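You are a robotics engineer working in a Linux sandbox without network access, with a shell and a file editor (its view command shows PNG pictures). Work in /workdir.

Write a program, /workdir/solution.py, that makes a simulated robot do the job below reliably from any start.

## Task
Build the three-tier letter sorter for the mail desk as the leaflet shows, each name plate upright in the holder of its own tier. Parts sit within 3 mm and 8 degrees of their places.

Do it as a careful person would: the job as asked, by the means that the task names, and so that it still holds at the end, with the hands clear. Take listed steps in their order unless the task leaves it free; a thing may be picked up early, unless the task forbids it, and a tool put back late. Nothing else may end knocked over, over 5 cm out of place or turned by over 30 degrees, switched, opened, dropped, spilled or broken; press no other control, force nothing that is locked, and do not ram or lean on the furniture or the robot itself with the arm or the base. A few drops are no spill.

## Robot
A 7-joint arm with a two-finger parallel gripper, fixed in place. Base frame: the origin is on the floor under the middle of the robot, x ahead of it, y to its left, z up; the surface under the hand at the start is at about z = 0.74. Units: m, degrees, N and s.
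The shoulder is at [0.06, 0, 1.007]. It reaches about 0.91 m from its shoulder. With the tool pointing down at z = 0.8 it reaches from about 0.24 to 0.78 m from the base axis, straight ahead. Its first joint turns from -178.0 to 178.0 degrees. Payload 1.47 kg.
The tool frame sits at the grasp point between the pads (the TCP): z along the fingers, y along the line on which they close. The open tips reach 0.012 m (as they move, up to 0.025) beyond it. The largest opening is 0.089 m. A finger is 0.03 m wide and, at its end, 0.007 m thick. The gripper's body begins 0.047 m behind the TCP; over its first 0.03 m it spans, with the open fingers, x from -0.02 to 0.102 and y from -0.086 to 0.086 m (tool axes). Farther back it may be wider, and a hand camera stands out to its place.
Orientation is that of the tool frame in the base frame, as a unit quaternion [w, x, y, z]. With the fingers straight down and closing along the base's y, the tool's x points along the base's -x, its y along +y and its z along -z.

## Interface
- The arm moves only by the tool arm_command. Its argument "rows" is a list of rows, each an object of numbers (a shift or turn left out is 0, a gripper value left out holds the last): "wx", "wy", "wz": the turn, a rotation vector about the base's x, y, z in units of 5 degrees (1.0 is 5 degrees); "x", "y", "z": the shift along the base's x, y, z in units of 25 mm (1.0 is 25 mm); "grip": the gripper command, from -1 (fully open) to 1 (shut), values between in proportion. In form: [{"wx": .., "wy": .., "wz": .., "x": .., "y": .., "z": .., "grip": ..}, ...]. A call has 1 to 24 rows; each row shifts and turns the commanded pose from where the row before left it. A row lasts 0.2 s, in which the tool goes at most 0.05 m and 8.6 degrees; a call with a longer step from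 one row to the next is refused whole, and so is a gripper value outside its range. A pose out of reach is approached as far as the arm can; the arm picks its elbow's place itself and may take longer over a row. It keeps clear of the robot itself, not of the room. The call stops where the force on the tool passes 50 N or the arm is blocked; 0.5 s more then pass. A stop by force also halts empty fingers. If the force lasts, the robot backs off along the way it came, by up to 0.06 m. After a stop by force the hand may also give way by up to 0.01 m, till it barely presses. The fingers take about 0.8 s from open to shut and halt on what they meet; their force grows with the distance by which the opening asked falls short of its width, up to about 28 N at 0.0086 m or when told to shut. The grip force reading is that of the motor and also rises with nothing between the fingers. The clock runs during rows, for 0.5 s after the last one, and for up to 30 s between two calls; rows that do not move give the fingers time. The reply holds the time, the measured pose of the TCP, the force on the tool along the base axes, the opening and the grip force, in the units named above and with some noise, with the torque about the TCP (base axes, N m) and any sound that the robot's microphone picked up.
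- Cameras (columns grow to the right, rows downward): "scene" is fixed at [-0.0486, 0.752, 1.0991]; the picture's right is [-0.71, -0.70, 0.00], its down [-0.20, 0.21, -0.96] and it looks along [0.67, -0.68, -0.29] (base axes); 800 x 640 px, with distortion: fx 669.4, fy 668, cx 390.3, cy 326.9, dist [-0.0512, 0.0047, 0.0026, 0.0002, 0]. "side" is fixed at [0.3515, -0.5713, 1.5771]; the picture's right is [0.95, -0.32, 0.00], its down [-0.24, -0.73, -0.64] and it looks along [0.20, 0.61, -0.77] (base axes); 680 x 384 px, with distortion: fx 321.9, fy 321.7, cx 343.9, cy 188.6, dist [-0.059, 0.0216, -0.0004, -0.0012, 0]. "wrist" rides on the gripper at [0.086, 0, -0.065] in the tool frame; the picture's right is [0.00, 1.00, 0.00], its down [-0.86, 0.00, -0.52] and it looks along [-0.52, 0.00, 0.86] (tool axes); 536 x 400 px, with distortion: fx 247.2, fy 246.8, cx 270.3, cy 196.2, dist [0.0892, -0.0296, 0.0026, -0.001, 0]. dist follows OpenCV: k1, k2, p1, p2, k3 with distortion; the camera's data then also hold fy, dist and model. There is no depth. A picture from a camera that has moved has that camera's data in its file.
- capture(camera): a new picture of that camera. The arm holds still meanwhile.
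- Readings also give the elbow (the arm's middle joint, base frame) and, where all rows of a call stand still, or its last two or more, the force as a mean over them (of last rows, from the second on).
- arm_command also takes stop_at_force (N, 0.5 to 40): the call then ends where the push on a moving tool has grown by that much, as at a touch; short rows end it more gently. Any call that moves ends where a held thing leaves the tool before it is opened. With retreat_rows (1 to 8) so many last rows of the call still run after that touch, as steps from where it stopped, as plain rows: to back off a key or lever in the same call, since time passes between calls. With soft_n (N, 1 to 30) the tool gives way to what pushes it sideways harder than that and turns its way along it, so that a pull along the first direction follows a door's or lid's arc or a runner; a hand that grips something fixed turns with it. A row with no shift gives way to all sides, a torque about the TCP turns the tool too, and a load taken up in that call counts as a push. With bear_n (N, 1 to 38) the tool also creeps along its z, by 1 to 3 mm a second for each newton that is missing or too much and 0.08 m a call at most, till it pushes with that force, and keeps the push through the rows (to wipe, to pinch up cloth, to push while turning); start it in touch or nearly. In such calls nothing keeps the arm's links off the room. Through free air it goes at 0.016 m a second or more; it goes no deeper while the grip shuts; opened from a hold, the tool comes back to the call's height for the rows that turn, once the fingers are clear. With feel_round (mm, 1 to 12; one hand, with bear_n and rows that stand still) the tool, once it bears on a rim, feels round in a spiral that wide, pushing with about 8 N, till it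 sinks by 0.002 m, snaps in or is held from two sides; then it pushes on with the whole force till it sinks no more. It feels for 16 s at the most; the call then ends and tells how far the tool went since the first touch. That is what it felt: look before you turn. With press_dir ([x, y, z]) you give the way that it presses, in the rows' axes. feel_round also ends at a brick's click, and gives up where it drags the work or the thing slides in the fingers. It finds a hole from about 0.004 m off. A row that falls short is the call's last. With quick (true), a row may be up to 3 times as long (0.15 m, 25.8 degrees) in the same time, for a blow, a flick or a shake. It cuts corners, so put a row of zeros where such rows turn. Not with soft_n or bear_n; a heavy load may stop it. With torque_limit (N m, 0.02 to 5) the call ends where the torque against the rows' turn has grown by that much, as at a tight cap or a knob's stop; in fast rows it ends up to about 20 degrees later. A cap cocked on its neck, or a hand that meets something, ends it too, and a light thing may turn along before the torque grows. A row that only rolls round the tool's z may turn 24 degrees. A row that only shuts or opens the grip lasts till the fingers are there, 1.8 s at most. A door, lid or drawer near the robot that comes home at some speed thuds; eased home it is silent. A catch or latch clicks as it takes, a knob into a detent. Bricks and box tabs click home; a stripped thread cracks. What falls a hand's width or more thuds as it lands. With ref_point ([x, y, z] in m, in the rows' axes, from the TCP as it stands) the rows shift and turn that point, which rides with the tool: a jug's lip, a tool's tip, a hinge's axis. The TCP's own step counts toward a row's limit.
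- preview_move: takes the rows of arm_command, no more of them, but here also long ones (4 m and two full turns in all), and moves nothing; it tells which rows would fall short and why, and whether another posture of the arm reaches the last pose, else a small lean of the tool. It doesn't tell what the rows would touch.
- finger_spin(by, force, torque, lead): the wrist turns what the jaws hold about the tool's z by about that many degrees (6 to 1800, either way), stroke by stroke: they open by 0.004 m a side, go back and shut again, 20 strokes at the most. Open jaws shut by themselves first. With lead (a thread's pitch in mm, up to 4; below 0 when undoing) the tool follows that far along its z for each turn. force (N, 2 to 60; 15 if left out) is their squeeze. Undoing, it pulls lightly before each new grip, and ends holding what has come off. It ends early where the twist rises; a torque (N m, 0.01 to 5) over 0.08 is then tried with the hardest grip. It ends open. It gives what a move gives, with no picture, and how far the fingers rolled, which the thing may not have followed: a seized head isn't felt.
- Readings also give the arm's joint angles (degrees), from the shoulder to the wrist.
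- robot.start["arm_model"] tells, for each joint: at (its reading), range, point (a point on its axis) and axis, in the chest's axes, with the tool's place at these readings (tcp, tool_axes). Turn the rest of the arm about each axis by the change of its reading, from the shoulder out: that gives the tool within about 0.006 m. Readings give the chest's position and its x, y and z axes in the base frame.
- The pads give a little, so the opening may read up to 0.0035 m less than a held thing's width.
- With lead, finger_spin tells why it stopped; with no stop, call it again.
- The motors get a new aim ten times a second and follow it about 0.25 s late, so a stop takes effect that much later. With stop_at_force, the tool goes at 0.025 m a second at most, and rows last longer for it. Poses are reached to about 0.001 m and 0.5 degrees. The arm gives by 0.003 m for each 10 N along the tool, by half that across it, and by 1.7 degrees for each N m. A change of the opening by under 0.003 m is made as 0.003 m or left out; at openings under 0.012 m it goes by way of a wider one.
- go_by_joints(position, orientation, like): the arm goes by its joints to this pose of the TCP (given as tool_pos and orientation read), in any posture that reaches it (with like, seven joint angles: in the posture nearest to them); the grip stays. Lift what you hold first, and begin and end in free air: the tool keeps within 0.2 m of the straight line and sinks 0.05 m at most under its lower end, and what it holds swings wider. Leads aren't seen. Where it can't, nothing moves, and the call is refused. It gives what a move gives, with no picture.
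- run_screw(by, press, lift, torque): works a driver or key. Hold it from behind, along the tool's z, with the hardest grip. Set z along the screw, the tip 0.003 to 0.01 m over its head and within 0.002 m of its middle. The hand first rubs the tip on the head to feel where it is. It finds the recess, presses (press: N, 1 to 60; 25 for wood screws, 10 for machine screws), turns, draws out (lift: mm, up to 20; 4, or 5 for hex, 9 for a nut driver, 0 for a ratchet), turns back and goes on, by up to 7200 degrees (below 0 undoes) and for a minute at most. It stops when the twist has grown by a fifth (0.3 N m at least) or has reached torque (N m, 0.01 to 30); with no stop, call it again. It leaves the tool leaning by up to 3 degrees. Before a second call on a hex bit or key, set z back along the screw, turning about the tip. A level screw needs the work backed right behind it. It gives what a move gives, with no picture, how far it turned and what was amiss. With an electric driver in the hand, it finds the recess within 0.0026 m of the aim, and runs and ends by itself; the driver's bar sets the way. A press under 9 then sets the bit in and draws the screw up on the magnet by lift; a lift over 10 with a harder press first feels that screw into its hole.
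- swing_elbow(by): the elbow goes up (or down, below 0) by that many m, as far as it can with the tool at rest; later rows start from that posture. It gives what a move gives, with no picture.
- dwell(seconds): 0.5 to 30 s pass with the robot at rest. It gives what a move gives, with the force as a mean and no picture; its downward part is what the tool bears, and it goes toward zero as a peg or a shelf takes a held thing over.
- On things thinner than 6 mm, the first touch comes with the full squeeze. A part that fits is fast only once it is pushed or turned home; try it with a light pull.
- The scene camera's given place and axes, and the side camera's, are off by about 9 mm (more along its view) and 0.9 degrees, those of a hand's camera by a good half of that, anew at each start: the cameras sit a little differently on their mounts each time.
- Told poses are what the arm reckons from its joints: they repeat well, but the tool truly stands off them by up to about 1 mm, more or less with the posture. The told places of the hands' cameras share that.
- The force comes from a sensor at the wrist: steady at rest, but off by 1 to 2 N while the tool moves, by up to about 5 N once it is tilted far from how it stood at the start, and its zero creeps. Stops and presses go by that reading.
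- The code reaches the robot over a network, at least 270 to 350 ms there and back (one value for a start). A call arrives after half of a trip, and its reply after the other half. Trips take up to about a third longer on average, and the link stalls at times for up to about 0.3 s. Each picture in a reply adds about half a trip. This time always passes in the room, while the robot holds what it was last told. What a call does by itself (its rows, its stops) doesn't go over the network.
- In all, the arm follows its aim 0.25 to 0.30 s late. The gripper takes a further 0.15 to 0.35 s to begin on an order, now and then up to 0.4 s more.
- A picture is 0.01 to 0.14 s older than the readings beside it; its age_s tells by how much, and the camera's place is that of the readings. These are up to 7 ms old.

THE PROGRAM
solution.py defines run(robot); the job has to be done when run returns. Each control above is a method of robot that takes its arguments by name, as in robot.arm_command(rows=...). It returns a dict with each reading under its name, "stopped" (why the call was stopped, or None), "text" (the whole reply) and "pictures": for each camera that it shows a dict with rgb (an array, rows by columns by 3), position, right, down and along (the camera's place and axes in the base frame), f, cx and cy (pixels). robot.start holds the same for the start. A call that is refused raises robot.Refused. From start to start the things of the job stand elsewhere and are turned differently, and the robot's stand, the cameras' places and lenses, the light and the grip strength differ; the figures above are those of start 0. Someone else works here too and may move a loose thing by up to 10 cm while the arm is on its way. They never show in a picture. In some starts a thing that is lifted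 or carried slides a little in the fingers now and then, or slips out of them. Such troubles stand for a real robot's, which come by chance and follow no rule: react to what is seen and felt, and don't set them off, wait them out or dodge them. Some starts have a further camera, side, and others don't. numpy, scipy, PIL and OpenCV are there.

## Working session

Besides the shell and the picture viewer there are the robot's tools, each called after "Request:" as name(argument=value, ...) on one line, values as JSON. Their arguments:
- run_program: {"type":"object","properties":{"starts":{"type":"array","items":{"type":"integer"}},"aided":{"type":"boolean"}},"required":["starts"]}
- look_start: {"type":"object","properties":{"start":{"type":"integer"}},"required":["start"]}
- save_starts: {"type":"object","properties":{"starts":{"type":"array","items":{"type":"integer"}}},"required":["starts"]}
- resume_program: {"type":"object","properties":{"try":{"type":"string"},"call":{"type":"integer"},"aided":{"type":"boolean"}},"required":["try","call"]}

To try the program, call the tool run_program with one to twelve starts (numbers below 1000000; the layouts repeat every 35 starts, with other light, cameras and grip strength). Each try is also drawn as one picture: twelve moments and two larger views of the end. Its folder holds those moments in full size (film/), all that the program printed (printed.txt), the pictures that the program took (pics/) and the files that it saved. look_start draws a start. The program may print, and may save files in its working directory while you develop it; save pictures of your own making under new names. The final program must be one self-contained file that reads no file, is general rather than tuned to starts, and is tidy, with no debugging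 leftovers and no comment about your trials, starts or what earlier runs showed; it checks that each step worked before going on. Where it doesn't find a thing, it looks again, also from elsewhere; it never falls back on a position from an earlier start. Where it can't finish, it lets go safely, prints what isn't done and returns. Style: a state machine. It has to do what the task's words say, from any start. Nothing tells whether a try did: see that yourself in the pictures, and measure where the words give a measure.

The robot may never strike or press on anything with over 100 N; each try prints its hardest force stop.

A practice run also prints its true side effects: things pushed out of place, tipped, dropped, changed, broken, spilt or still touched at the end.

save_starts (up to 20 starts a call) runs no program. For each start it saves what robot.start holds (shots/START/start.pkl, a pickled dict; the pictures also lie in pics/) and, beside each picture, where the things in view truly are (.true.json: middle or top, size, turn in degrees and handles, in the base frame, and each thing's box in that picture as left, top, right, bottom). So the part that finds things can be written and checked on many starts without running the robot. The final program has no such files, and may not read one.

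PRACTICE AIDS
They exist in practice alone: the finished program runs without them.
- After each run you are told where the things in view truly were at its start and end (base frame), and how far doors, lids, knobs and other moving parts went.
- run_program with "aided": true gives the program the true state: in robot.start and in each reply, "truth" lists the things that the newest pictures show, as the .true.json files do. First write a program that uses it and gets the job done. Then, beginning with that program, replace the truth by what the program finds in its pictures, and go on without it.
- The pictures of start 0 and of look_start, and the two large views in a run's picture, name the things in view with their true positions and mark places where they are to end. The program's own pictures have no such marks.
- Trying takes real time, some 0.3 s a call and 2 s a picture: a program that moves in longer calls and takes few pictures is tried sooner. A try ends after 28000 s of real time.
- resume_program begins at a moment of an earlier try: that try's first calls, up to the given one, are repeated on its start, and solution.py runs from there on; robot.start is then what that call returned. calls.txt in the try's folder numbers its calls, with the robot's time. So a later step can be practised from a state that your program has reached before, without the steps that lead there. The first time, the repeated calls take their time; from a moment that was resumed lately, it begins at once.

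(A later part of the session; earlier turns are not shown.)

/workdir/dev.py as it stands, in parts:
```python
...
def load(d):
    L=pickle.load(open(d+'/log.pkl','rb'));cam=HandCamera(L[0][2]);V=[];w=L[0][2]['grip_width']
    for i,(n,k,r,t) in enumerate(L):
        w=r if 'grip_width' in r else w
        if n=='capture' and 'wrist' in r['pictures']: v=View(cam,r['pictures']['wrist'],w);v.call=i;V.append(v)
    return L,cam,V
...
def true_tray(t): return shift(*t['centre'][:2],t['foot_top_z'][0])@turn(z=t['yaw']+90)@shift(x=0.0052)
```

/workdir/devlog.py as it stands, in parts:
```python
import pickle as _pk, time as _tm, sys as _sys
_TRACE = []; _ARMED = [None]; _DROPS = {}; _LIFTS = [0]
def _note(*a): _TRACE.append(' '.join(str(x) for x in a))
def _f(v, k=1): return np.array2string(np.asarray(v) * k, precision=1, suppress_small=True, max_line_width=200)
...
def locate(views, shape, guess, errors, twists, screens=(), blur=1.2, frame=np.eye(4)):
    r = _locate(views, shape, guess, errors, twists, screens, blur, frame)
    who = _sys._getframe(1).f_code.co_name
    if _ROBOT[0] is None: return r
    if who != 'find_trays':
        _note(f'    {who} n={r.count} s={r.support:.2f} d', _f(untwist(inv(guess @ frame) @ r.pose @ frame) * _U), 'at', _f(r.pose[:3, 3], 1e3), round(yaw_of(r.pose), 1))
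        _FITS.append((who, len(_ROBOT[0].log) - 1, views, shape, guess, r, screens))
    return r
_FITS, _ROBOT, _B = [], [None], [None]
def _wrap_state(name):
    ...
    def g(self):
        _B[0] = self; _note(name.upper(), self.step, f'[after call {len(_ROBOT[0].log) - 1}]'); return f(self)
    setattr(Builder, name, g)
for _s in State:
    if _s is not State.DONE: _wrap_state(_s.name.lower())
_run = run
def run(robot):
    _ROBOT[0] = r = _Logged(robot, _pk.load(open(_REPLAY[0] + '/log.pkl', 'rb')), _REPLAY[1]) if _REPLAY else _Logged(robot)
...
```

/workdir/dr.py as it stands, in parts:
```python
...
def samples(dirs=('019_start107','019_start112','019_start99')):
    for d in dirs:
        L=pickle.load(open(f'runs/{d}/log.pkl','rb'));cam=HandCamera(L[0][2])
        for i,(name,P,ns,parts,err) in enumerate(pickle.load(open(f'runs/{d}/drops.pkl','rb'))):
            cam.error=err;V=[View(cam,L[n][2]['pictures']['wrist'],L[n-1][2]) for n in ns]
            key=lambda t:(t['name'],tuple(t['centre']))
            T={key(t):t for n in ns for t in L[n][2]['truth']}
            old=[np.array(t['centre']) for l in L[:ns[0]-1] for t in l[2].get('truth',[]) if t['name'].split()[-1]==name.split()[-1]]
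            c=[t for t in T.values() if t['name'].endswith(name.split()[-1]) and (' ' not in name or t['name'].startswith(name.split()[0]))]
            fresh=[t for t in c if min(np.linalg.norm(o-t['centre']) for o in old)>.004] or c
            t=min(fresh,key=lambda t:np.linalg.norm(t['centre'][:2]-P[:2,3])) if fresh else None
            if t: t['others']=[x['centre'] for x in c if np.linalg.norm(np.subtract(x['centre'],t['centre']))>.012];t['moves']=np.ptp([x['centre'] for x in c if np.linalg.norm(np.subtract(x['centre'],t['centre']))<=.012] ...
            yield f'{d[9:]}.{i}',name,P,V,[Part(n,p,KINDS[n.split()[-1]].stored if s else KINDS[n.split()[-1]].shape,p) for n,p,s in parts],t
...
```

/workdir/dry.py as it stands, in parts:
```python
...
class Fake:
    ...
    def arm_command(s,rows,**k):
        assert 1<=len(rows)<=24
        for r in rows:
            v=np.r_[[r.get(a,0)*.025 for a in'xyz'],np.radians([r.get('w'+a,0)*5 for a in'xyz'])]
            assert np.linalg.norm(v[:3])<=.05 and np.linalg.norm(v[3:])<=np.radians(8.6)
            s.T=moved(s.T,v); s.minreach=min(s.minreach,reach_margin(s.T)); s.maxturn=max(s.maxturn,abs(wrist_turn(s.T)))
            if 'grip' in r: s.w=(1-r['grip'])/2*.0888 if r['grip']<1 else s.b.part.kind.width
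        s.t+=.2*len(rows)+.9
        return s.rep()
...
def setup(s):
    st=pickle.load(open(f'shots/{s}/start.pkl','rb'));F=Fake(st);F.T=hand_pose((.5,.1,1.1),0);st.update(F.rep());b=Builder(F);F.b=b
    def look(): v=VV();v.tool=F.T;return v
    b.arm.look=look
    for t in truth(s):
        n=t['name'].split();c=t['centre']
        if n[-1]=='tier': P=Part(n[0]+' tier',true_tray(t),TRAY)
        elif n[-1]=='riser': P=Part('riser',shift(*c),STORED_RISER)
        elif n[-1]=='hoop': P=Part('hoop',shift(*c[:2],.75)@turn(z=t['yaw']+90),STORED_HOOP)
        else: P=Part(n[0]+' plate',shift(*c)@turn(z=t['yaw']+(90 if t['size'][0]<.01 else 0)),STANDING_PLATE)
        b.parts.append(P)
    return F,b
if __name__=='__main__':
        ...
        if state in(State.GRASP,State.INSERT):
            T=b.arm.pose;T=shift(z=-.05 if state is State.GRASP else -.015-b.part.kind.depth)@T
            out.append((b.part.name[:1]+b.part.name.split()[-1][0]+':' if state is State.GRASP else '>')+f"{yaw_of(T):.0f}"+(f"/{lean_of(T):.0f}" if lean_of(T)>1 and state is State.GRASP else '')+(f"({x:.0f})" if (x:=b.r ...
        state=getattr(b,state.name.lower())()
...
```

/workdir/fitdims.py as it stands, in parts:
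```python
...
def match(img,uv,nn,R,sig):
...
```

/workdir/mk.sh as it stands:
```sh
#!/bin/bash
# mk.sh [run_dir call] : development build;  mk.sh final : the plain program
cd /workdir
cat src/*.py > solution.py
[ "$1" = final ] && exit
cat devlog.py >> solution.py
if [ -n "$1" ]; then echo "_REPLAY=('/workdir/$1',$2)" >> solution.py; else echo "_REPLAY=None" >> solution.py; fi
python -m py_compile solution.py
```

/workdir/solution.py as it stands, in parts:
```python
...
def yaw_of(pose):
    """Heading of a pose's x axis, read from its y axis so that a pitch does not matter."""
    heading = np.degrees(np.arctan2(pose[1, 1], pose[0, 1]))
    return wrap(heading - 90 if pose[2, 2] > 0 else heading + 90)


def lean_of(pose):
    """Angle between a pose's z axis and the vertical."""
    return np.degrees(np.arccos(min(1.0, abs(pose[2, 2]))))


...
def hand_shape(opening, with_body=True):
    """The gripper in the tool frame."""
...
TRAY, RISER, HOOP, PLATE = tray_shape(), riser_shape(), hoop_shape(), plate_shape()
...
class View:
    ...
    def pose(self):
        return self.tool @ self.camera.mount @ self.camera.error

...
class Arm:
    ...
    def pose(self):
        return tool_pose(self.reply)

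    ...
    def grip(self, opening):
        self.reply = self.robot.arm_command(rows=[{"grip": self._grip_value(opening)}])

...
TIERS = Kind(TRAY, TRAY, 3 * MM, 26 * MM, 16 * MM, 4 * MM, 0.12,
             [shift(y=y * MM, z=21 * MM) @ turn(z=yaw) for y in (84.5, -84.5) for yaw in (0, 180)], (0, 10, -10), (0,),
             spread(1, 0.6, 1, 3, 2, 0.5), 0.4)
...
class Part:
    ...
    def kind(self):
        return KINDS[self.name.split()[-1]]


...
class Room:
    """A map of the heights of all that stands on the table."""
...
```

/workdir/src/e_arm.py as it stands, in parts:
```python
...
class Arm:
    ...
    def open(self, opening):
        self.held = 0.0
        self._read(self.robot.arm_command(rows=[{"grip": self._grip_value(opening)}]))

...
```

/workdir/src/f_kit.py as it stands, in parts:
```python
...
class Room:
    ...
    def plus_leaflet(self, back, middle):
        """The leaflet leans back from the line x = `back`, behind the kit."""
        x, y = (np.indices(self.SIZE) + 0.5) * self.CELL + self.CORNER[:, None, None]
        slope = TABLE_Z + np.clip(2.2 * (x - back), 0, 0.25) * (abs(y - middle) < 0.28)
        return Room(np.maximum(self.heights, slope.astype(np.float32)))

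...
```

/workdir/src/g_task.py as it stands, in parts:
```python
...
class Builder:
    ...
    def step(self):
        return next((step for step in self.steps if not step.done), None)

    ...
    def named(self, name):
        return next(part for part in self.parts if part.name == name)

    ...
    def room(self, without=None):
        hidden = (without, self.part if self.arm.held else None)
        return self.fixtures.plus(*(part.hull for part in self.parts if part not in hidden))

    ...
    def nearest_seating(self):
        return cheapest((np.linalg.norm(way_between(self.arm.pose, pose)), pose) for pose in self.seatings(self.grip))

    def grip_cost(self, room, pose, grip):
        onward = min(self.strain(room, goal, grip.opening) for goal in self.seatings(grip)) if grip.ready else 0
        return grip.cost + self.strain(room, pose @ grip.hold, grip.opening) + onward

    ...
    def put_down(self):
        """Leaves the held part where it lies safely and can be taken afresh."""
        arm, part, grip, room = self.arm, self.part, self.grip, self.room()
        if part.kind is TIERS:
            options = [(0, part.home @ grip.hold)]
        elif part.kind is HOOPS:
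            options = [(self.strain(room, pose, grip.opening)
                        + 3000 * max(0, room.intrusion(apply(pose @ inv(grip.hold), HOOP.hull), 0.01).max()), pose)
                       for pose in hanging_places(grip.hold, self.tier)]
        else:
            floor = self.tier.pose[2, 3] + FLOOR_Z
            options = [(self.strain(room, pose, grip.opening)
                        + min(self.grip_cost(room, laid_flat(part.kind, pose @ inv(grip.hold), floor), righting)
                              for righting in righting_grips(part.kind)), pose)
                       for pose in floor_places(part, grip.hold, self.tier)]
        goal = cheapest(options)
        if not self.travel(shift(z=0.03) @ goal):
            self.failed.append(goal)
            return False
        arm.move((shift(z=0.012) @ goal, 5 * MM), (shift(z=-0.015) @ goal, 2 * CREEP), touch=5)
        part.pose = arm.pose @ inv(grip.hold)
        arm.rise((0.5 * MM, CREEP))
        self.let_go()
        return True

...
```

```bash
cd /workdir && sed -i 's/HOOP.hull), 0.01).max())/HOOP.hull), 4 * MM).max())/' src/g_task.py && python - <<'EOF'
s=open('devlog.py').read()
s=s.replace("_DROPS = {}; _LIFTS = [0]","_DROPS = {}; _RNG = [None]")
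s=s.replace("""_B[0] = self; _note(name.upper(), self.step, f'[after call {len(_ROBOT[0].log) - 1}]'); return f(self)""",
"""_B[0] = self; _note(name.upper(), self.step, f'[after call {len(_ROBOT[0].log) - 1}]')
        if name == 'aim' and _RATES and id(self.step) not in _DROPS:
            _DROPS[id(self.step)] = 1; a, b = _RNG[0].random(2)
            if a < _RATES.get(self.step.name.split()[-1], 0): _ARMED[0] = b
        if name == 'grasp': _note('    grip', self.part.name, 'ready', self.grip.ready, 'w', self.grip.width, 'cost', round(self.grip.cost), round(self.grip_cost(self.room(self.part), self.part.pose, self.grip)), 'lean', round(lean_of(self.part.pose @ self.grip.hold)), 'part', _f(self.part.pose[:3, 3], 1e3), _f(self.part.pose[:3, 2]))
        return f(self)""")
s=s.replace("""    try:
        _run(r)""","""    _RNG[0] = np.random.default_rng(int(r.start['pictures']['wrist']['rgb'].astype(int).sum()))
    try:
        _run(r)""")
s=s.replace("if who != 'find_trays':","if who == 'fit_in_seat': who = _sys._getframe(2).f_code.co_name.strip('<>')\n    if who != 'find_trays':")
s=s.replace("_FITS, _ROBOT, _B =","""_find_loose = find_loose
def find_loose(*a):
    p = _find_loose(*a); _note('    found', None if p is None else (_f(p[:3, 3], 1e3), _f(p[:3, 2]), round(yaw_of(p)))); return p
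_setback = Builder.setback
def _sb(self, trouble, remedy): _note('!!', trouble); return _setback(self, trouble, remedy)
Builder.setback = _sb
_RATES = {}
_FITS, _ROBOT, _B =""")
open('devlog.py','w').write(s)
s=open('mk.sh').read()
s=s.replace("python -m py_compile","[ -n \"$RATES\" ] && echo \"_RATES=dict($RATES)\" >> solution.py\npython -m py_compile")
open('mk.sh','w').write(s)
s=open('dry.py').read()
s=s.replace("else s.b.part.kind.width","else s.b.grip.width if len(rows)==1 else .0888")
s=s.replace("if 'grip' in r: s.w=(1-r['grip'])/2*.0888 if r['grip']<1 else s.b.grip.width if len(rows)==1 else .0888","if 'grip' in r: s.w=(1-r['grip'])/2*.0888 if r['grip']<1 else s.b.grip.width\n            if k.get('stop_at_force')==6 and s.T[2,3]<s.b.nearest_seating()[2,3]: break")
s=s.replace("P=Part(n[0]+' tier',true_tray(t),TRAY)","P=Part(n[0]+' tier',true_tray(t),TRAY,true_tray(t),n[0]=='black')")
s=s.replace("STORED_RISER)","STORED_RISER,None)").replace("STORED_HOOP)","STORED_HOOP,None)").replace("STANDING_PLATE)","STANDING_PLATE,None)")
s=s.replace("b.parts.append(P)\n","P.home=P.pose;b.parts.append(P)\n    b.fixtures=Room().plus_leaflet(max(p.pose[0,3] for p in b.parts if p.kind is TIERS)+.145,b.named('black tier').pose[1,3])\n")
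s=s.replace("-.015-b.part","-.022-b.part").replace("hand_shape(b.part.kind.opening).hull","b.part.kind.opening")
open('dry.py','w').write(s)
EOF
timeout 500 python dry.py 0 13 4
```

```text
0 16 t481 cpu7 r42 w143 rp:90>88 rr:30>58 rr:30/10>-2 rr:30/20>28 rr:30/30>-2 bt:-179(8)>-2 yp:90>88 rr:-30>28 rr:-30>-2 rr:-30>28 rr:-30/10>-2 wt:0>-2 gp:-90>88 hh:-90>-2 hh:90>-2
13 16 t481 cpu7 r26 w127 rp:90>93 rr:30>33 rr:30/10>63 rr:30/10>3 rr:60/20>33 bt:-180>3 yp:90>93 rr:-30>33 rr:-30>63 rr:-30>3 rr:-30>33 wt:-88>3 gp:-90>93 hh:90>3 hh:-90/10>3
4 16 t474 cpu7 r30 w89 rp:90>90 rr:30>60 rr:30>-60 rr:30>30 rr:30>-0 bt:0>0 yp:90>90 rr:0>0 rr:-90>-0 rr:-90>30 rr:-30>0 wt:-91>-0 gp:-86>90 hh:-86>0 hh:90>-0
```

```bash
cd /workdir && ./mk.sh && cat > st.py <<'EOF'
"""digest of runs: setbacks, weak fits"""
import sys,re,glob,os
for d in sys.argv[1:]:
    T=open(d+'/trace.txt').read().split('\n');P=open(d+'/printed.txt').read().strip().split('\n');st='';out=[]
    for l in T:
        if re.match('[A-Z]',l): st=l
        if l.startswith('!!'): out.append(f"  {st.split()[0]} {st.split()[-1]} {l[3:]}")
        if l.startswith('    found') and os.environ.get('V'): out.append(l)
        if l.startswith('    grip') and os.environ.get('V') and abs(float(l.split('[')[-1].strip(' ]').split()[-1]))<.99: out.append(l)
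        m=re.match(r'    (\w+) n=(\d+) s=([\d.]+) d \[(.*?)\]',l)
        if m and m[1]!='listcomp' and m[1]!='find_loose':
            v=[abs(float(x)) for x in m[4].split()]
            if float(m[3])<.5 or (m[1]!='sight_tier' and max(v)>(2 if m[1]=='measure_hold' else 2.5)): out.append(f"  {st[:20]} {st.split()[-1]} {l.strip().split(' at ')[0]}")
    print('==',d[5:],P[-1][-150:]);out and print('\n'.join(out))
EOF
```

```text
(no output)
```

Request:
run_program(starts=[48,103,110,111,106], aided=true)

```text
start 48: the program ran to its end; ended at 800 s after 301 calls; force stops 0; side effects: none; picture: runs/020_start48/film.png
truly, at the start (base frame, m): black letter tier middle [0.351, 0.177, 0.76], turned 93.0 degrees; blue letter tier middle [0.427, 0.414, 0.768], turned -90.0 degrees; tier riser middle [0.355, 0.588, 0.786], turned -90.0 degrees; tier riser middle [0.41, 0.588, 0.786], turned -90.0 degrees; tier riser middle [0.465, 0.588, 0.786], turned -90.0 degrees; tier riser middle [0.52, 0.588, 0.786], turned -90.0 degrees; carrying hoop middle [0.258, 0.41, 0.781], turned 0.0 degrees; red name plate middle [0.258, 0.578, 0.763], turned -90.0 degrees; yellow name plate middle [0.303, 0.578, 0.763], turned -90.0 degrees; white letter tier middle [0.405, -0.074, 0.768], turned 2.0 degrees; tier riser middle [0.355, -0.248, 0.786], turned -90.0 degrees; tier riser middle [0.41, -0.248, 0.786], turned -90.0 degrees; tier riser middle [0.465, -0.248, 0.786], turned -90.0 degrees; tier riser middle [0.52, -0.248, 0.786], turned -90.0 degrees; carrying hoop middle [0.258, -0.07, 0.781], turned 0.0 degrees; green name plate middle [0.275, -0.238, 0.763], turned -90.0 degrees
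truly, at the end (base frame, m): black letter tier middle [0.353, 0.155, 0.76], turned 102.0 degrees; blue letter tier middle [0.364, 0.15, 0.847], turned 107.0 degrees; tier riser middle [0.285, 0.044, 0.8], turned -82.0 degrees; tier riser middle [0.245, 0.228, 0.8], turned -41.0 degrees; tier riser middle [0.451, 0.08, 0.8], turned -114.0 degrees; tier riser middle [0.411, 0.263, 0.8], turned -106.0 degrees; carrying hoop middle [0.312, 0.183, 0.857], turned 67.0 degrees; red name plate middle [0.47, 0.179, 0.759], turned -78.0 degrees; yellow name plate middle [0.48, 0.186, 0.835], turned -73.0 degrees; white letter tier middle [0.405, -0.074, 0.768], turned 2.0 degrees; tier riser middle [0.456, 0.203, 0.829], turned -163.0 degrees; tier riser middle [0.41, -0.248, 0.786], turned -90.0 degrees; tier riser middle [0.465, -0.248, 0.786], turned -90.0 degrees; tier riser middle [0.52, -0.248, 0.786], turned -90.0 degrees; carrying hoop middle [0.258, -0.07, 0.781], turned 0.0 degrees; green name plate middle [0.275, -0.238, 0.763], turned -90.0 degrees
Setback: the riser did not go in as expected.
Setback: the riser did not go in as expected.
Setback: the riser did not go in as expected.
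Setback: the riser did not go in as expected.
Setback: the riser has to be taken afresh.
Setback: the riser has to be taken afresh.
Setback: the fingers did not get hold of the riser.
Setback: the hand did not get over the riser.
Setback: the hand did not get over the riser.
Setback: the hand did not get over the riser.
Setback: the hand did not get over the riser.
Setback: the hand did not get over the riser.
Setback: the hand did not get over the riser.
Setback: the hand did not get over the riser.
Stopped: the hand did not get over the riser. Not done: riser onto the blue tier; riser onto the blue tier; riser onto the blue tier; riser onto the blue tier; white tier onto the blue tier; green plate onto the white tier; hoop onto the white tier; hoop onto the white tier.

start 103: the program ran to its end; ended at 664 s after 270 calls; force stops 0; side effects: none; picture: runs/020_start103/film.png
truly, at the start (base frame, m): black letter tier middle [0.506, 0.117, 0.76], turned 93.0 degrees; blue letter tier middle [0.559, 0.367, 0.768], turned 89.0 degrees; tier riser middle [0.455, 0.538, 0.786], turned -90.0 degrees; tier riser middle [0.51, 0.538, 0.786], turned -90.0 degrees; tier riser middle [0.565, 0.538, 0.786], turned -90.0 degrees; tier riser middle [0.62, 0.538, 0.786], turned -90.0 degrees; carrying hoop middle [0.358, 0.36, 0.781], turned 0.0 degrees; red name plate middle [0.358, 0.528, 0.763], turned -90.0 degrees; yellow name plate middle [0.403, 0.528, 0.763], turned -90.0 degrees; white letter tier middle [0.531, -0.138, 0.768], turned -94.0 degrees; tier riser middle [0.446, -0.306, 0.786], turned -94.0 degrees; tier riser middle [0.501, -0.31, 0.786], turned -94.0 degrees; tier riser middle [0.556, -0.314, 0.786], turned -94.0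 degrees; tier riser middle [0.611, -0.318, 0.786], turned -94.0 degrees; carrying hoop middle [0.363, -0.121, 0.781], turned -4.0 degrees; green name plate middle [0.367, -0.29, 0.763], turned -94.0 degrees
truly, at the end (base frame, m): black letter tier middle [0.507, 0.117, 0.76], turned 93.0 degrees; blue letter tier middle [0.508, 0.117, 0.84], turned 93.0 degrees; tier riser middle [0.422, 0.019, 0.8], turned -119.0 degrees; tier riser middle [0.413, 0.207, 0.8], turned -88.0 degrees; tier riser middle [0.592, 0.028, 0.8], turned -118.0 degrees; tier riser middle [0.582, 0.215, 0.8], turned -88.0 degrees; carrying hoop middle [0.5, 0.211, 0.955], turned -87.0 degrees; red name plate middle [0.627, 0.123, 0.759], turned -87.0 degrees; yellow name plate middle [0.628, 0.124, 0.839], turned -87.0 degrees; white letter tier middle [0.509, 0.117, 0.92], turned 93.0 degrees; tier riser middle [0.423, 0.019, 0.88], turned -61.0 degrees; tier riser middle [0.414, 0.207, 0.88], turned -31.0 degrees; tier riser middle [0.593, 0.028, 0.88], turned -61.0 degrees; tier riser middle [0.584, 0.215, 0.88], turned -31.0 degrees; carrying hoop middle [0.509, 0.024, 0.955], turned 93.0 degrees; green name plate middle [0.629, 0.124, 0.919], turned 93.0 degrees
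Setback: the blue tier did not go in as expected.
The letter sorter is built.

start 110: the program ran to its end; ended at 1033 s after 362 calls; force stops 0; side effects: none; picture: runs/020_start110/film.png
truly, at the start (base frame, m): black letter tier middle [0.5, 0.009, 0.76], turned -93.0 degrees; blue letter tier middle [0.477, 0.264, 0.768], turned -90.0 degrees; tier riser middle [0.405, 0.438, 0.786], turned -90.0 degrees; tier riser middle [0.46, 0.438, 0.786], turned -90.0 degrees; tier riser middle [0.515, 0.438, 0.786], turned -90.0 degrees; tier riser middle [0.57, 0.438, 0.786], turned -90.0 degrees; carrying hoop middle [0.308, 0.26, 0.781], turned 0.0 degrees; red name plate middle [0.308, 0.428, 0.763], turned -90.0 degrees; yellow name plate middle [0.353, 0.428, 0.763], turned -90.0 degrees; white letter tier middle [0.48, -0.228, 0.768], turned -90.0 degrees; tier riser middle [0.408, -0.402, 0.786], turned -90.0 degrees; tier riser middle [0.463, -0.402, 0.786], turned -90.0 degrees; tier riser middle [0.518, -0.402, 0.786], turned -90.0 degrees; tier riser middle [0.573, -0.402, 0.786], turned -90.0 degrees; carrying hoop middle [0.311, -0.225, 0.781], turned 0.0 degrees; green name plate middle [0.328, -0.392, 0.763], turned -90.0 degrees
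truly, at the end (base frame, m): black letter tier middle [0.502, 0.009, 0.76], turned -93.0 degrees; blue letter tier middle [0.503, 0.008, 0.84], turned -93.0 degrees; tier riser middle [0.597, 0.097, 0.8], turned -68.0 degrees; tier riser middle [0.587, -0.09, 0.8], turned -154.0 degrees; tier riser middle [0.428, 0.107, 0.8], turned -93.0 degrees; tier riser middle [0.417, -0.081, 0.8], turned -124.0 degrees; carrying hoop middle [0.504, -0.086, 0.955], turned -93.0 degrees; red name plate middle [0.382, 0.015, 0.759], turned -93.0 degrees; yellow name plate middle [0.383, 0.016, 0.839], turned -93.0 degrees; white letter tier middle [0.504, 0.008, 0.92], turned -93.0 degrees; tier riser middle [0.598, 0.097, 0.88], turned -60.0 degrees; tier riser middle [0.588, -0.09, 0.88], turned -63.0 degrees; tier riser middle [0.429, 0.107, 0.88], turned -30.0 degrees; tier riser middle [0.418, -0.081, 0.88], turned -63.0 degrees; carrying hoop middle [0.514, 0.102, 0.955], turned 87.0 degrees; green name plate middle [0.384, 0.015, 0.919], turned 87.0 degrees
Setback: the hoop is not where it was.
Setback: the hoop was not found again.
Setback: no hoop is known.
The letter sorter is built.

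start 111: the program ran to its end; ended at 648 s after 264 calls; force stops 0; side effects: none; picture: runs/020_start111/film.png
truly, at the start (base frame, m): black letter tier middle [0.47, 0.12, 0.76], turned -90.0 degrees; blue letter tier middle [0.484, 0.345, 0.768], turned 93.0 degrees; tier riser middle [0.405, 0.538, 0.786], turned -90.0 degrees; tier riser middle [0.46, 0.538, 0.786], turned -90.0 degrees; tier riser middle [0.515, 0.538, 0.786], turned -90.0 degrees; tier riser middle [0.57, 0.538, 0.786], turned -90.0 degrees; carrying hoop middle [0.308, 0.36, 0.781], turned 0.0 degrees; red name plate middle [0.308, 0.528, 0.763], turned -90.0 degrees; yellow name plate middle [0.353, 0.528, 0.763], turned -90.0 degrees; white letter tier middle [0.477, -0.125, 0.768], turned -89.0 degrees; tier riser middle [0.408, -0.3, 0.786], turned -89.0 degrees; tier riser middle [0.463, -0.299, 0.786], turned -89.0 degrees; tier riser middle [0.518, -0.298, 0.786], turned -89.0 degrees; tier riser middle [0.573, -0.297, 0.786], turned -89.0 degrees; carrying hoop middle [0.308, -0.124, 0.781], turned 1.0 degrees; green name plate middle [0.327, -0.292, 0.763], turned -89.0 degrees
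truly, at the end (base frame, m): black letter tier middle [0.471, 0.12, 0.76], turned -90.0 degrees; blue letter tier middle [0.472, 0.121, 0.84], turned -90.0 degrees; tier riser middle [0.561, 0.214, 0.8], turned -91.0 degrees; tier riser middle [0.561, 0.027, 0.8], turned -90.0 degrees; tier riser middle [0.391, 0.214, 0.8], turned -90.0 degrees; tier riser middle [0.391, 0.026, 0.8], turned -147.0 degrees; carrying hoop middle [0.478, 0.027, 0.955], turned -90.0 degrees; red name plate middle [0.351, 0.12, 0.759], turned -90.0 degrees; yellow name plate middle [0.352, 0.121, 0.839], turned -90.0 degrees; white letter tier middle [0.473, 0.12, 0.92], turned -90.0 degrees; tier riser middle [0.562, 0.215, 0.88], turned -27.0 degrees; tier riser middle [0.562, 0.027, 0.88], turned -58.0 degrees; tier riser middle [0.392, 0.215, 0.88], turned -28.0 degrees; tier riser middle [0.392, 0.027, 0.88], turned -59.0 degrees; carrying hoop middle [0.478, 0.215, 0.955], turned 90.0 degrees; green name plate middle [0.352, 0.121, 0.919], turned 90.0 degrees
Setback: the white tier did not go in as expected.
The letter sorter is built.

start 106: the program ran to its end; ended at 679 s after 272 calls; force stops 0; side effects: none; picture: runs/020_start106/film.png
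truly, at the start (base frame, m): black letter tier middle [0.42, 0.02, 0.76], turned -90.0 degrees; blue letter tier middle [0.461, 0.247, 0.768], turned -93.0 degrees; tier riser middle [0.355, 0.438, 0.786], turned -90.0 degrees; tier riser middle [0.41, 0.438, 0.786], turned -90.0 degrees; tier riser middle [0.465, 0.438, 0.786], turned -90.0 degrees; tier riser middle [0.52, 0.438, 0.786], turned -90.0 degrees; carrying hoop middle [0.258, 0.26, 0.781], turned 0.0 degrees; red name plate middle [0.258, 0.428, 0.763], turned -90.0 degrees; yellow name plate middle [0.303, 0.428, 0.763], turned -90.0 degrees; white letter tier middle [0.432, -0.224, 0.768], turned -89.0 degrees; tier riser middle [0.364, -0.4, 0.786], turned -89.0 degrees; tier riser middle [0.419, -0.398, 0.786], turned -89.0 degrees; tier riser middle [0.474, -0.397, 0.786], turned -89.0 degrees; tier riser middle [0.529, -0.396, 0.786], turned -89.0 degrees; carrying hoop middle [0.263, -0.224, 0.781], turned 1.0 degrees; green name plate middle [0.283, -0.391, 0.763], turned -89.0 degrees
truly, at the end (base frame, m): black letter tier middle [0.421, 0.02, 0.76], turned -90.0 degrees; blue letter tier middle [0.422, 0.02, 0.84], turned -90.0 degrees; tier riser middle [0.512, 0.114, 0.8], turned -121.0 degrees; tier riser middle [0.511, -0.074, 0.8], turned -121.0 degrees; tier riser middle [0.342, 0.114, 0.8], turned -91.0 degrees; tier riser middle [0.341, -0.074, 0.8], turned -121.0 degrees; carrying hoop middle [0.427, -0.075, 0.955], turned -90.0 degrees; red name plate middle [0.301, 0.021, 0.759], turned -90.0 degrees; yellow name plate middle [0.302, 0.02, 0.839], turned -90.0 degrees; white letter tier middle [0.423, 0.019, 0.92], turned -90.0 degrees; tier riser middle [0.512, 0.113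, 0.88], turned -56.0 degrees; tier riser middle [0.512, -0.075, 0.88], turned -58.0 degrees; tier riser middle [0.342, 0.114, 0.88], turned -29.0 degrees; tier riser middle [0.342, -0.074, 0.88], turned -57.0 degrees; carrying hoop middle [0.428, 0.113, 0.955], turned 90.0 degrees; green name plate middle [0.303, 0.02, 0.919], turned 90.0 degrees
Setback: the white tier did not go in as expected.
The letter sorter is built.
```

```bash
cd /workdir; V=1 python st.py runs/020_*
```

```text
== 020_start103 The letter sorter is built.
  PROBE 120] the blue tier did not go in as expected
  VERIFY hoop onto the 252] verify n=98 s=0.64 d [ 0.7  0.5 -2.9  0.6 -1.3  0. ]
== 020_start106 The letter sorter is built.
  AIM riser onto the b 135] measure_hold n=87 s=0.53 d [ 0.3 -0.5  9.2  0.1  0.3  0. ]
  PROBE 211] the white tier did not go in as expected
== 020_start110 The letter sorter is built.
  AIM riser onto the b 158] measure_hold n=83 s=0.65 d [ 0.  -0.5  2.2  0.1  0.3  0. ]
  INSPECT hoop onto th 226] refit n=160 s=0.12 d [ 0.2  0.  -0.2 -0.  -0.   0.4]
  INSPECT 226] the hoop is not where it was
    found None
    found None
    found None
    found None
    found None
    found None
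    found None
    found None
    found None
    found None
    found None
    found None
    found None
    found None
  SEARCH 228] the hoop was not found again
  CHOOSE 332] no hoop is known
== 020_start111 The letter sorter is built.
  AIM white tier onto  187] measure_hold n=94 s=0.81 d [ 0.1 -0.3  4.7 -0.6  0.4  0.1]
  PROBE 205] the white tier did not go in as expected
== 020_start48 ue tier; riser onto the blue tier; white tier onto the blue tier; green plate onto the white tier; hoop onto the white tier; hoop onto the white tier.
  AIM riser onto the b 148] refit n=108 s=0.65 d [ 7.2  2.6  0.6 -0.1 -0.   1.6]
  PROBE 159] the riser did not go in as expected
  AIM riser onto the b 163] refit n=142 s=0.58 d [ 1.4 -2.6 -0.1  0.   0.  -1.4]
  PROBE 179] the riser did not go in as expected
  PROBE 194] the riser did not go in as expected
  PROBE 210] the riser did not go in as expected
  SET_DOWN 214] the riser has to be taken afresh
    found ('[248.5 361.3 783.7]', '[0.2 0.7 0.7]', 164)
    grip riser ready False w 0.015 cost 104 104 lean 0 part [248.5 361.3 783.7] [0.2 0.7 0.7]
  SET_DOWN 234] the riser has to be taken afresh
    found None
    found None
    found None
    found None
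    found ('[270.9 215.5 871.4]', '[ 0.9 -0.3  0.3]', 68)
    grip riser ready False w 0.015 cost 104 104 lean 0 part [270.9 215.5 871.4] [ 0.9 -0.3  0.3]
  GRASP 280] the fingers did not get hold of the riser
    found ('[113.4  26.5 755. ]', '[-0.3  0.9  0.2]', -160)
  INSPECT 290] the hand did not get over the riser
  INSPECT 291] the hand did not get over the riser
  INSPECT 294] the hand did not get over the riser
  INSPECT 295] the hand did not get over the riser
  INSPECT 296] the hand did not get over the riser
  INSPECT 297] the hand did not get over the riser
  INSPECT 298] the hand did not get over the riser
  INSPECT 299] the hand did not get over the riser
```

View /workdir/runs/020_start48/film.png

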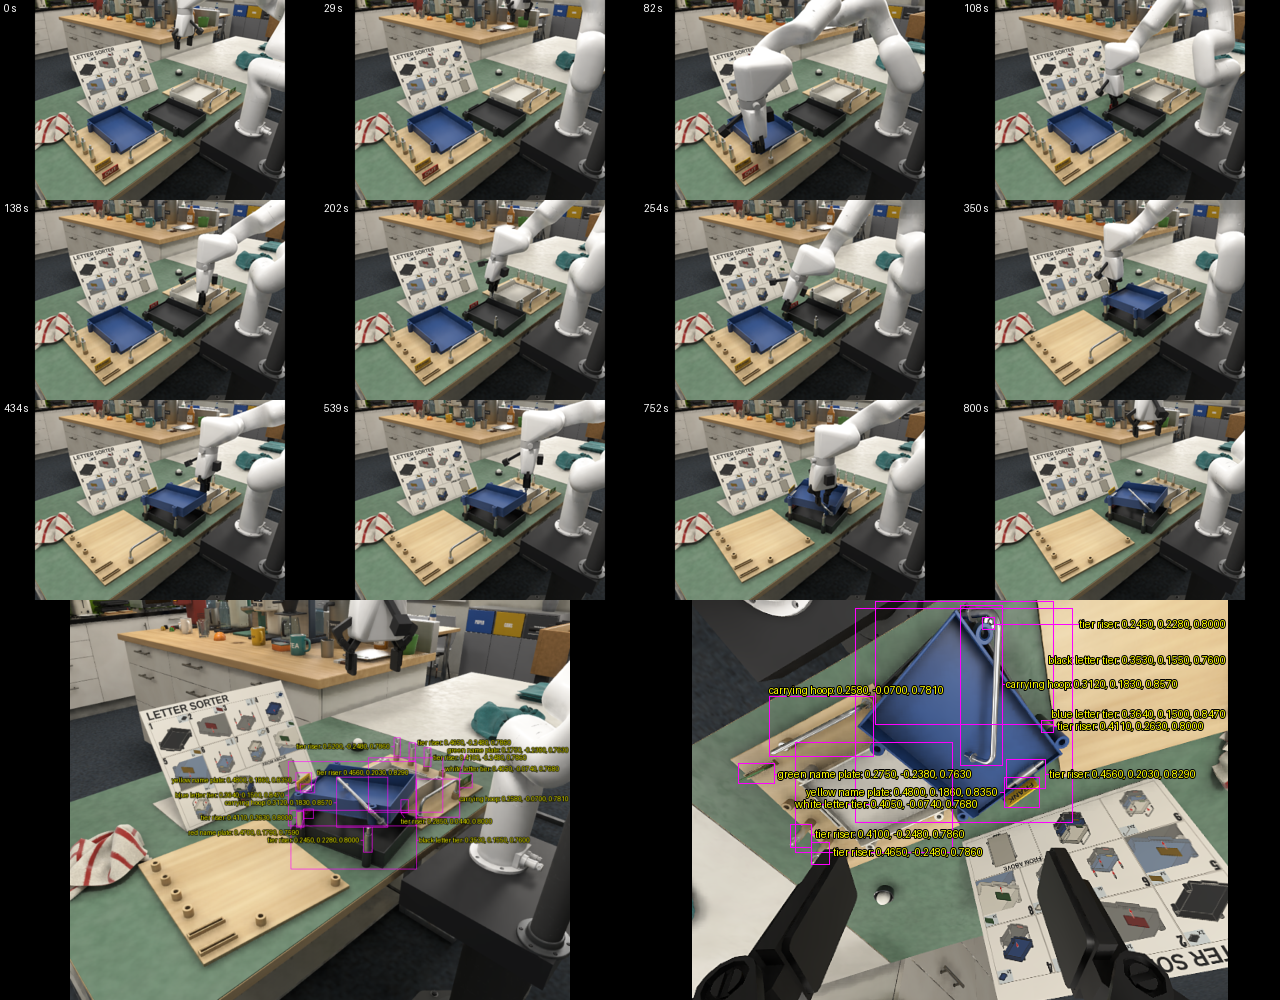

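```bash
cd /workdir && cat > tr.py <<'EOF'
"""tr.py RUN from to [name]: trace between calls, with the truth of things whose name holds `name`"""
import sys,re,pickle,glob,numpy as np
d=glob.glob('runs/'+sys.argv[1]+'*')[0];a,b=map(int,sys.argv[2:4]);L=pickle.load(open(d+'/log.pkl','rb'));n=0;last={}
for l in open(d+'/trace.txt').read().split('\n'):
    m=re.match(r'  #(\d+)',l)
    if m: n=int(m[1])
    if a<=n<=b:
        if re.match('[A-Z]',l): l=l.split()[0]
        l=re.sub(r' +',' ',l).replace('arm_c','').replace('stopped in row','row').replace('the push on the tool grew by','')
        print(l[:int(sys.argv[5]) if len(sys.argv)>5 else 118])
        if m and len(sys.argv)>4:
            for t in L[n][2].get('truth',[]):
                if any(k in t['name'] for k in sys.argv[4].split(',')):
                    v=(t['name'],tuple(t['centre']),t.get('yaw'),t.get('tilt'))
                    if v not in last: last[v]=1;print('      T',*v)
EOF
python tr.py 020_start48 108 162 black,blue
```

```text
 #108  9 t 268.2 [431.8 498.9 782.5] F [0.9, 1.2, 0.2] w 25.5 j3 5.0 
      T black letter tier (0.352, 0.177, 0.76) 94.0 0
      T blue letter tier (0.427, 0.414, 0.768) -90.0 0
 #109  1 t 269.9 [431.7 498.8 782.6] F [1.1, 0.9, 0.1] w 2.9 j3 5.0 
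 #110  4 t 271.6 [431.7 499. 808.2] F [0.6, 0.8, -3.1] w 2.9 j3 5.5 
      T blue letter tier (0.427, 0.414, 0.793) -90.0 0
AIM
 #111  24 t 277.5 [386.3 321.4 890.4] F [0.8, 1.1, -2.5] w 2.9 j3 -4.8 
      T blue letter tier (0.302, 0.329, 0.875) 178.0 1
 #112  19 t 282.1 [347.6 172.5 892.8] F [0.5, 1.1, -2.6] w 2.9 j3 -8.3 
      T blue letter tier (0.347, 0.257, 0.878) 94.0 0
 #113 capture
 measure_hold n=65 s=0.64 d [ 0. -0.5 -0.1 -0.5 -0.1 0. ] at [342.1 257.1 857.7] -176.3
 refit n=284 s=0.76 d [-0.4 -0.6 -0.1 -0.3 0.1 -0.2] at [346.9 177.3 740.3] -176.3
INSERT
 #114  16 t 287.9 [352.3 92.3 872. ] F [0.5, 0.7, -2.6] w 2.9 j3 -15.6 
      T blue letter tier (0.352, 0.177, 0.858) 94.0 0
 #115  24 t 293.6 [352.6 92.1 865.9] F [0.3, 0.8, -2.6] w 2.9 j3 -17.2 
      T blue letter tier (0.352, 0.177, 0.851) 94.0 0
 #116  1 t 294.6 [352.9 92.4 867.3] F [0.4, 0.8, -2.3] w 2.9 j3 -17.1 
      T blue letter tier (0.352, 0.177, 0.853) 94.0 0
 #117  12 t 297.9 [352.7 91.9 864.8] F [0.1, 1.0, -2.5] w 2.9 j3 -17.1 
      T blue letter tier (0.352, 0.177, 0.85) 94.0 0
 #118  16 t 300.6 [352.8 92.2 854.5] F [0.4, 1.0, -2.7] w 2.9 j3 -17.3 row 9: the force on the tool changed by as much
      T blue letter tier (0.352, 0.177, 0.84) 94.0 0
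RELEASE
 #119  1 t 302.3 [352.4 93. 854.7] F [0.3, 0.8, -0.1] w 26.0 j3 -17.2 
 #120  4 t 304.0 [352.4 91.7 904.5] F [0.3, 0.7, -0.3] w 26.0 j3 -15.4 
VERIFY
 #121 capture
 verify n=166 s=0.79 d [-0.1 -0.5 -0.4 0.2 -0.2 0.1] at [346.9 177.4 819.9] -176.2
TICK_OFF
CHOOSE
INSPECT
 #122  22 t 309.9 [301.8 579.2 840.5] F [0.7, 0.9, 0.0] w 20.0 j3 5.0 
 #123 capture
 refit n=58 s=0.88 d [-0.7 0. -0.2 0. -0. -0.7] at [302.6 577.9 762.9] 89.4
GRASP
 grip yellow plate ready True w 0.003 cost 0 1 lean 0 part [302.6 577.9 762.9] [ 0. -0. 1.]
 #124  9 t 313.4 [302.8 577.9 789.7] F [0.4, 0.6, 0.4] w 20.0 j3 4.9 
 #125  1 t 315.0 [302.7 577.8 789.6] F [0.2, 0.7, 0.5] w 2.9 j3 4.9 
 #126  4 t 316.7 [302.3 577.8 814.7] F [0.1, 0.8, -0.2] w 2.9 j3 5.2 
AIM
 #127  18 t 321.2 [441.7 183.3 896.4] F [0.2, 0.7, 0.1] w 2.9 j3 -8.4 
 #128 capture
 measure_hold n=45 s=0.83 d [-0.1 -0.2 -0.1 0. -0.1 -0. ] at [441.4 183.4 869.8] 93.9
 refit n=191 s=0.78 d [ 0.2 -0.2 -0.5 -0.1 0. 0.1] at [346.6 177.1 819.8] -176.2
INSERT
 #129  9 t 325.0 [471.9 185. 876.5] F [-0.1, 0.6, 0.4] w 2.9 j3 -8.9 
 #130  20 t 329.9 [472. 184.9 870.9] F [0.2, 0.7, 0.1] w 2.9 j3 -8.8 
 #131  14 t 331.9 [472.6 185.3 870.2] F [-1.2, 0.5, 1.9] w 2.9 j3 -8.7 row 6: the force on the tool changed by as much
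 #132  1 t 332.9 [470.9 184.9 872.2] F [1.0, 0.9, 0.1] w 2.9 j3 -8.7 
 #133  12 t 336.2 [471.6 184.5 870.1] F [0.5, 0.2, 2.4] w 2.9 j3 -8.7 
 #134  14 t 338.6 [472.5 185. 870.1] F [-1.1, 0.1, 4.4] w 2.9 j3 -8.5 row 8: the force on the tool changed by as much 
 #135  1 t 339.7 [470.9 184.2 870.2] F [1.4, 1.4, 0.5] w 2.9 j3 -8.5 
      T blue letter tier (0.352, 0.177, 0.84) 93.0 0
 #136  12 t 343.0 [471.2 184.7 869.8] F [-0.2, 0.7, 5.8] w 2.9 j3 -8.4 
 #137  13 t 345.7 [473.6 185.3 868. ] F [-0.5, 0.5, 6.8] w 2.9 j3 -8.3 row 9: the force on the tool changed by as much
      T blue letter tier (0.354, 0.177, 0.844) 94.0 3
 #138  1 t 346.8 [472.9 185.1 868.8] F [-1.2, 0.5, 5.3] w 2.9 j3 -8.3 
      T blue letter tier (0.353, 0.177, 0.842) 94.0 2
 #139  12 t 350.1 [473.9 185.1 867.9] F [-0.3, 0.5, 6.5] w 2.9 j3 -8.2 
      T blue letter tier (0.355, 0.177, 0.844) 94.0 3
 #140  13 t 352.8 [475.4 185.6 866.6] F [0.9, 0.2, 5.4] w 2.9 j3 -8.1 row 9: the force on the tool changed by as much 
      T blue letter tier (0.358, 0.178, 0.847) 93.0 5
RELEASE
 #141  1 t 354.7 [475.1 185.3 866.7] F [0.3, 0.8, -0.1] w 20.0 j3 -8.1 
 #142  4 t 356.4 [472.9 185.3 914.1] F [0.5, 0.5, -0.2] w 20.0 j3 -7.7 
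VERIFY
 #143 capture
 verify n=68 s=0.65 d [ 0.5 -0.4 1.7 -1.8 0.1 -1.8] at [471.1 184.9 840.5] -88.0
TICK_OFF
CHOOSE
INSPECT
 #144  22 t 363.0 [ 353.4 -249.4 856.2] F [0.4, 0.5, 0.0] w 34.8 j3 -31.1 
 #145 capture
 refit n=110 s=0.84 d [ 0.1 0.6 -0.3 -0. -0.1 0. ] at [ 355. -247.5 785.9] 0.0
GRASP
 grip riser ready True w 0.015 cost 0 1 lean 0 part [ 355. -247.5 785.9] [-0. 0. 1.]
 #146  9 t 366.5 [ 355.6 -247.1 806.4] F [0.5, 0.5, 0.1] w 34.8 j3 -30.9 
 #147  1 t 367.9 [ 355.4 -246.8 806.1] F [0.3, 0.6, -0.2] w 14.7 j3 -30.9 
 #148  4 t 369.6 [ 355.3 -247. 830.7] F [0.4, 0.3, -0.6] w 14.7 j3 -30.9 
AIM
 #149  15 t 373.6 [286.1 100.9 937.9] F [0.0, 0.4, -0.3] w 14.7 j3 -1.9 
 #150 capture
 measure_hold n=75 s=0.78 d [-0.4 -0.4 -0.4 -0.2 0.5 -0. ] at [285.8 101.1 918.1] 63.5
 refit n=108 s=0.65 d [ 7.2 2.6 0.6 -0.1 -0. 1.6] at [339.6 174.1 820.4] -174.6
INSERT
 #151  10 t 377.6 [264.9 72.2 918.9] F [0.3, 0.3, -0.5] w 14.7 j3 -4.9 
      T blue letter tier (0.358, 0.178, 0.847) 94.0 5
 #152  24 t 382.7 [265.4 73.1 916. ] F [-0.8, 0.5, 1.1] w 14.7 j3 -4.8 row 22: the force on the tool changed by as muc
      T blue letter tier (0.359, 0.178, 0.847) 94.0 5
 #153  1 t 383.9 [265.4 73.1 918. ] F [-0.1, 0.4, -0.1] w 14.7 j3 -4.8 
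 #154  24 t 389.7 [266. 72.3 916.1] F [-1.0, 0.5, 1.3] w 14.7 j3 -5.0 row 24: the force on the tool changed by as much
 #155  1 t 390.8 [265.6 72.3 918.1] F [0.0, 0.7, -0.3] w 14.7 j3 -4.9 
 #156  24 t 396.5 [266.3 72. 916.1] F [-0.3, 0.8, 1.5] w 14.7 j3 -5.0 row 24: the force on the tool changed by as much
      T blue letter tier (0.36, 0.178, 0.848) 94.0 5
 #157  1 t 397.6 [266.1 72. 917.9] F [-0.3, 0.3, -0.1] w 14.7 j3 -4.9 
 #158  24 t 403.4 [266.9 71.5 915.9] F [-1.1, 0.4, 1.7] w 14.7 j3 -5.2 row 24: the force on the tool changed by as muc
 #159  1 t 404.6 [266.4 71.6 918.3] F [-0.2, 0.3, -0.3] w 14.7 j3 -5.1 
PROBE
 #160  4 t 406.2 [266.2 71.4 934.2] F [0.3, 0.6, -0.8] w 14.7 j3 -4.8 
 #161  3 t 407.8 [257.9 71. 933.7] F [0.4, 0.5, -0.2] w 14.7 j3 -4.1 
 #162  13 t 411.3 [256.9 71.8 903.8] F [0.4, 0.7, -0.1] w 14.7 j3 -3.8 
```

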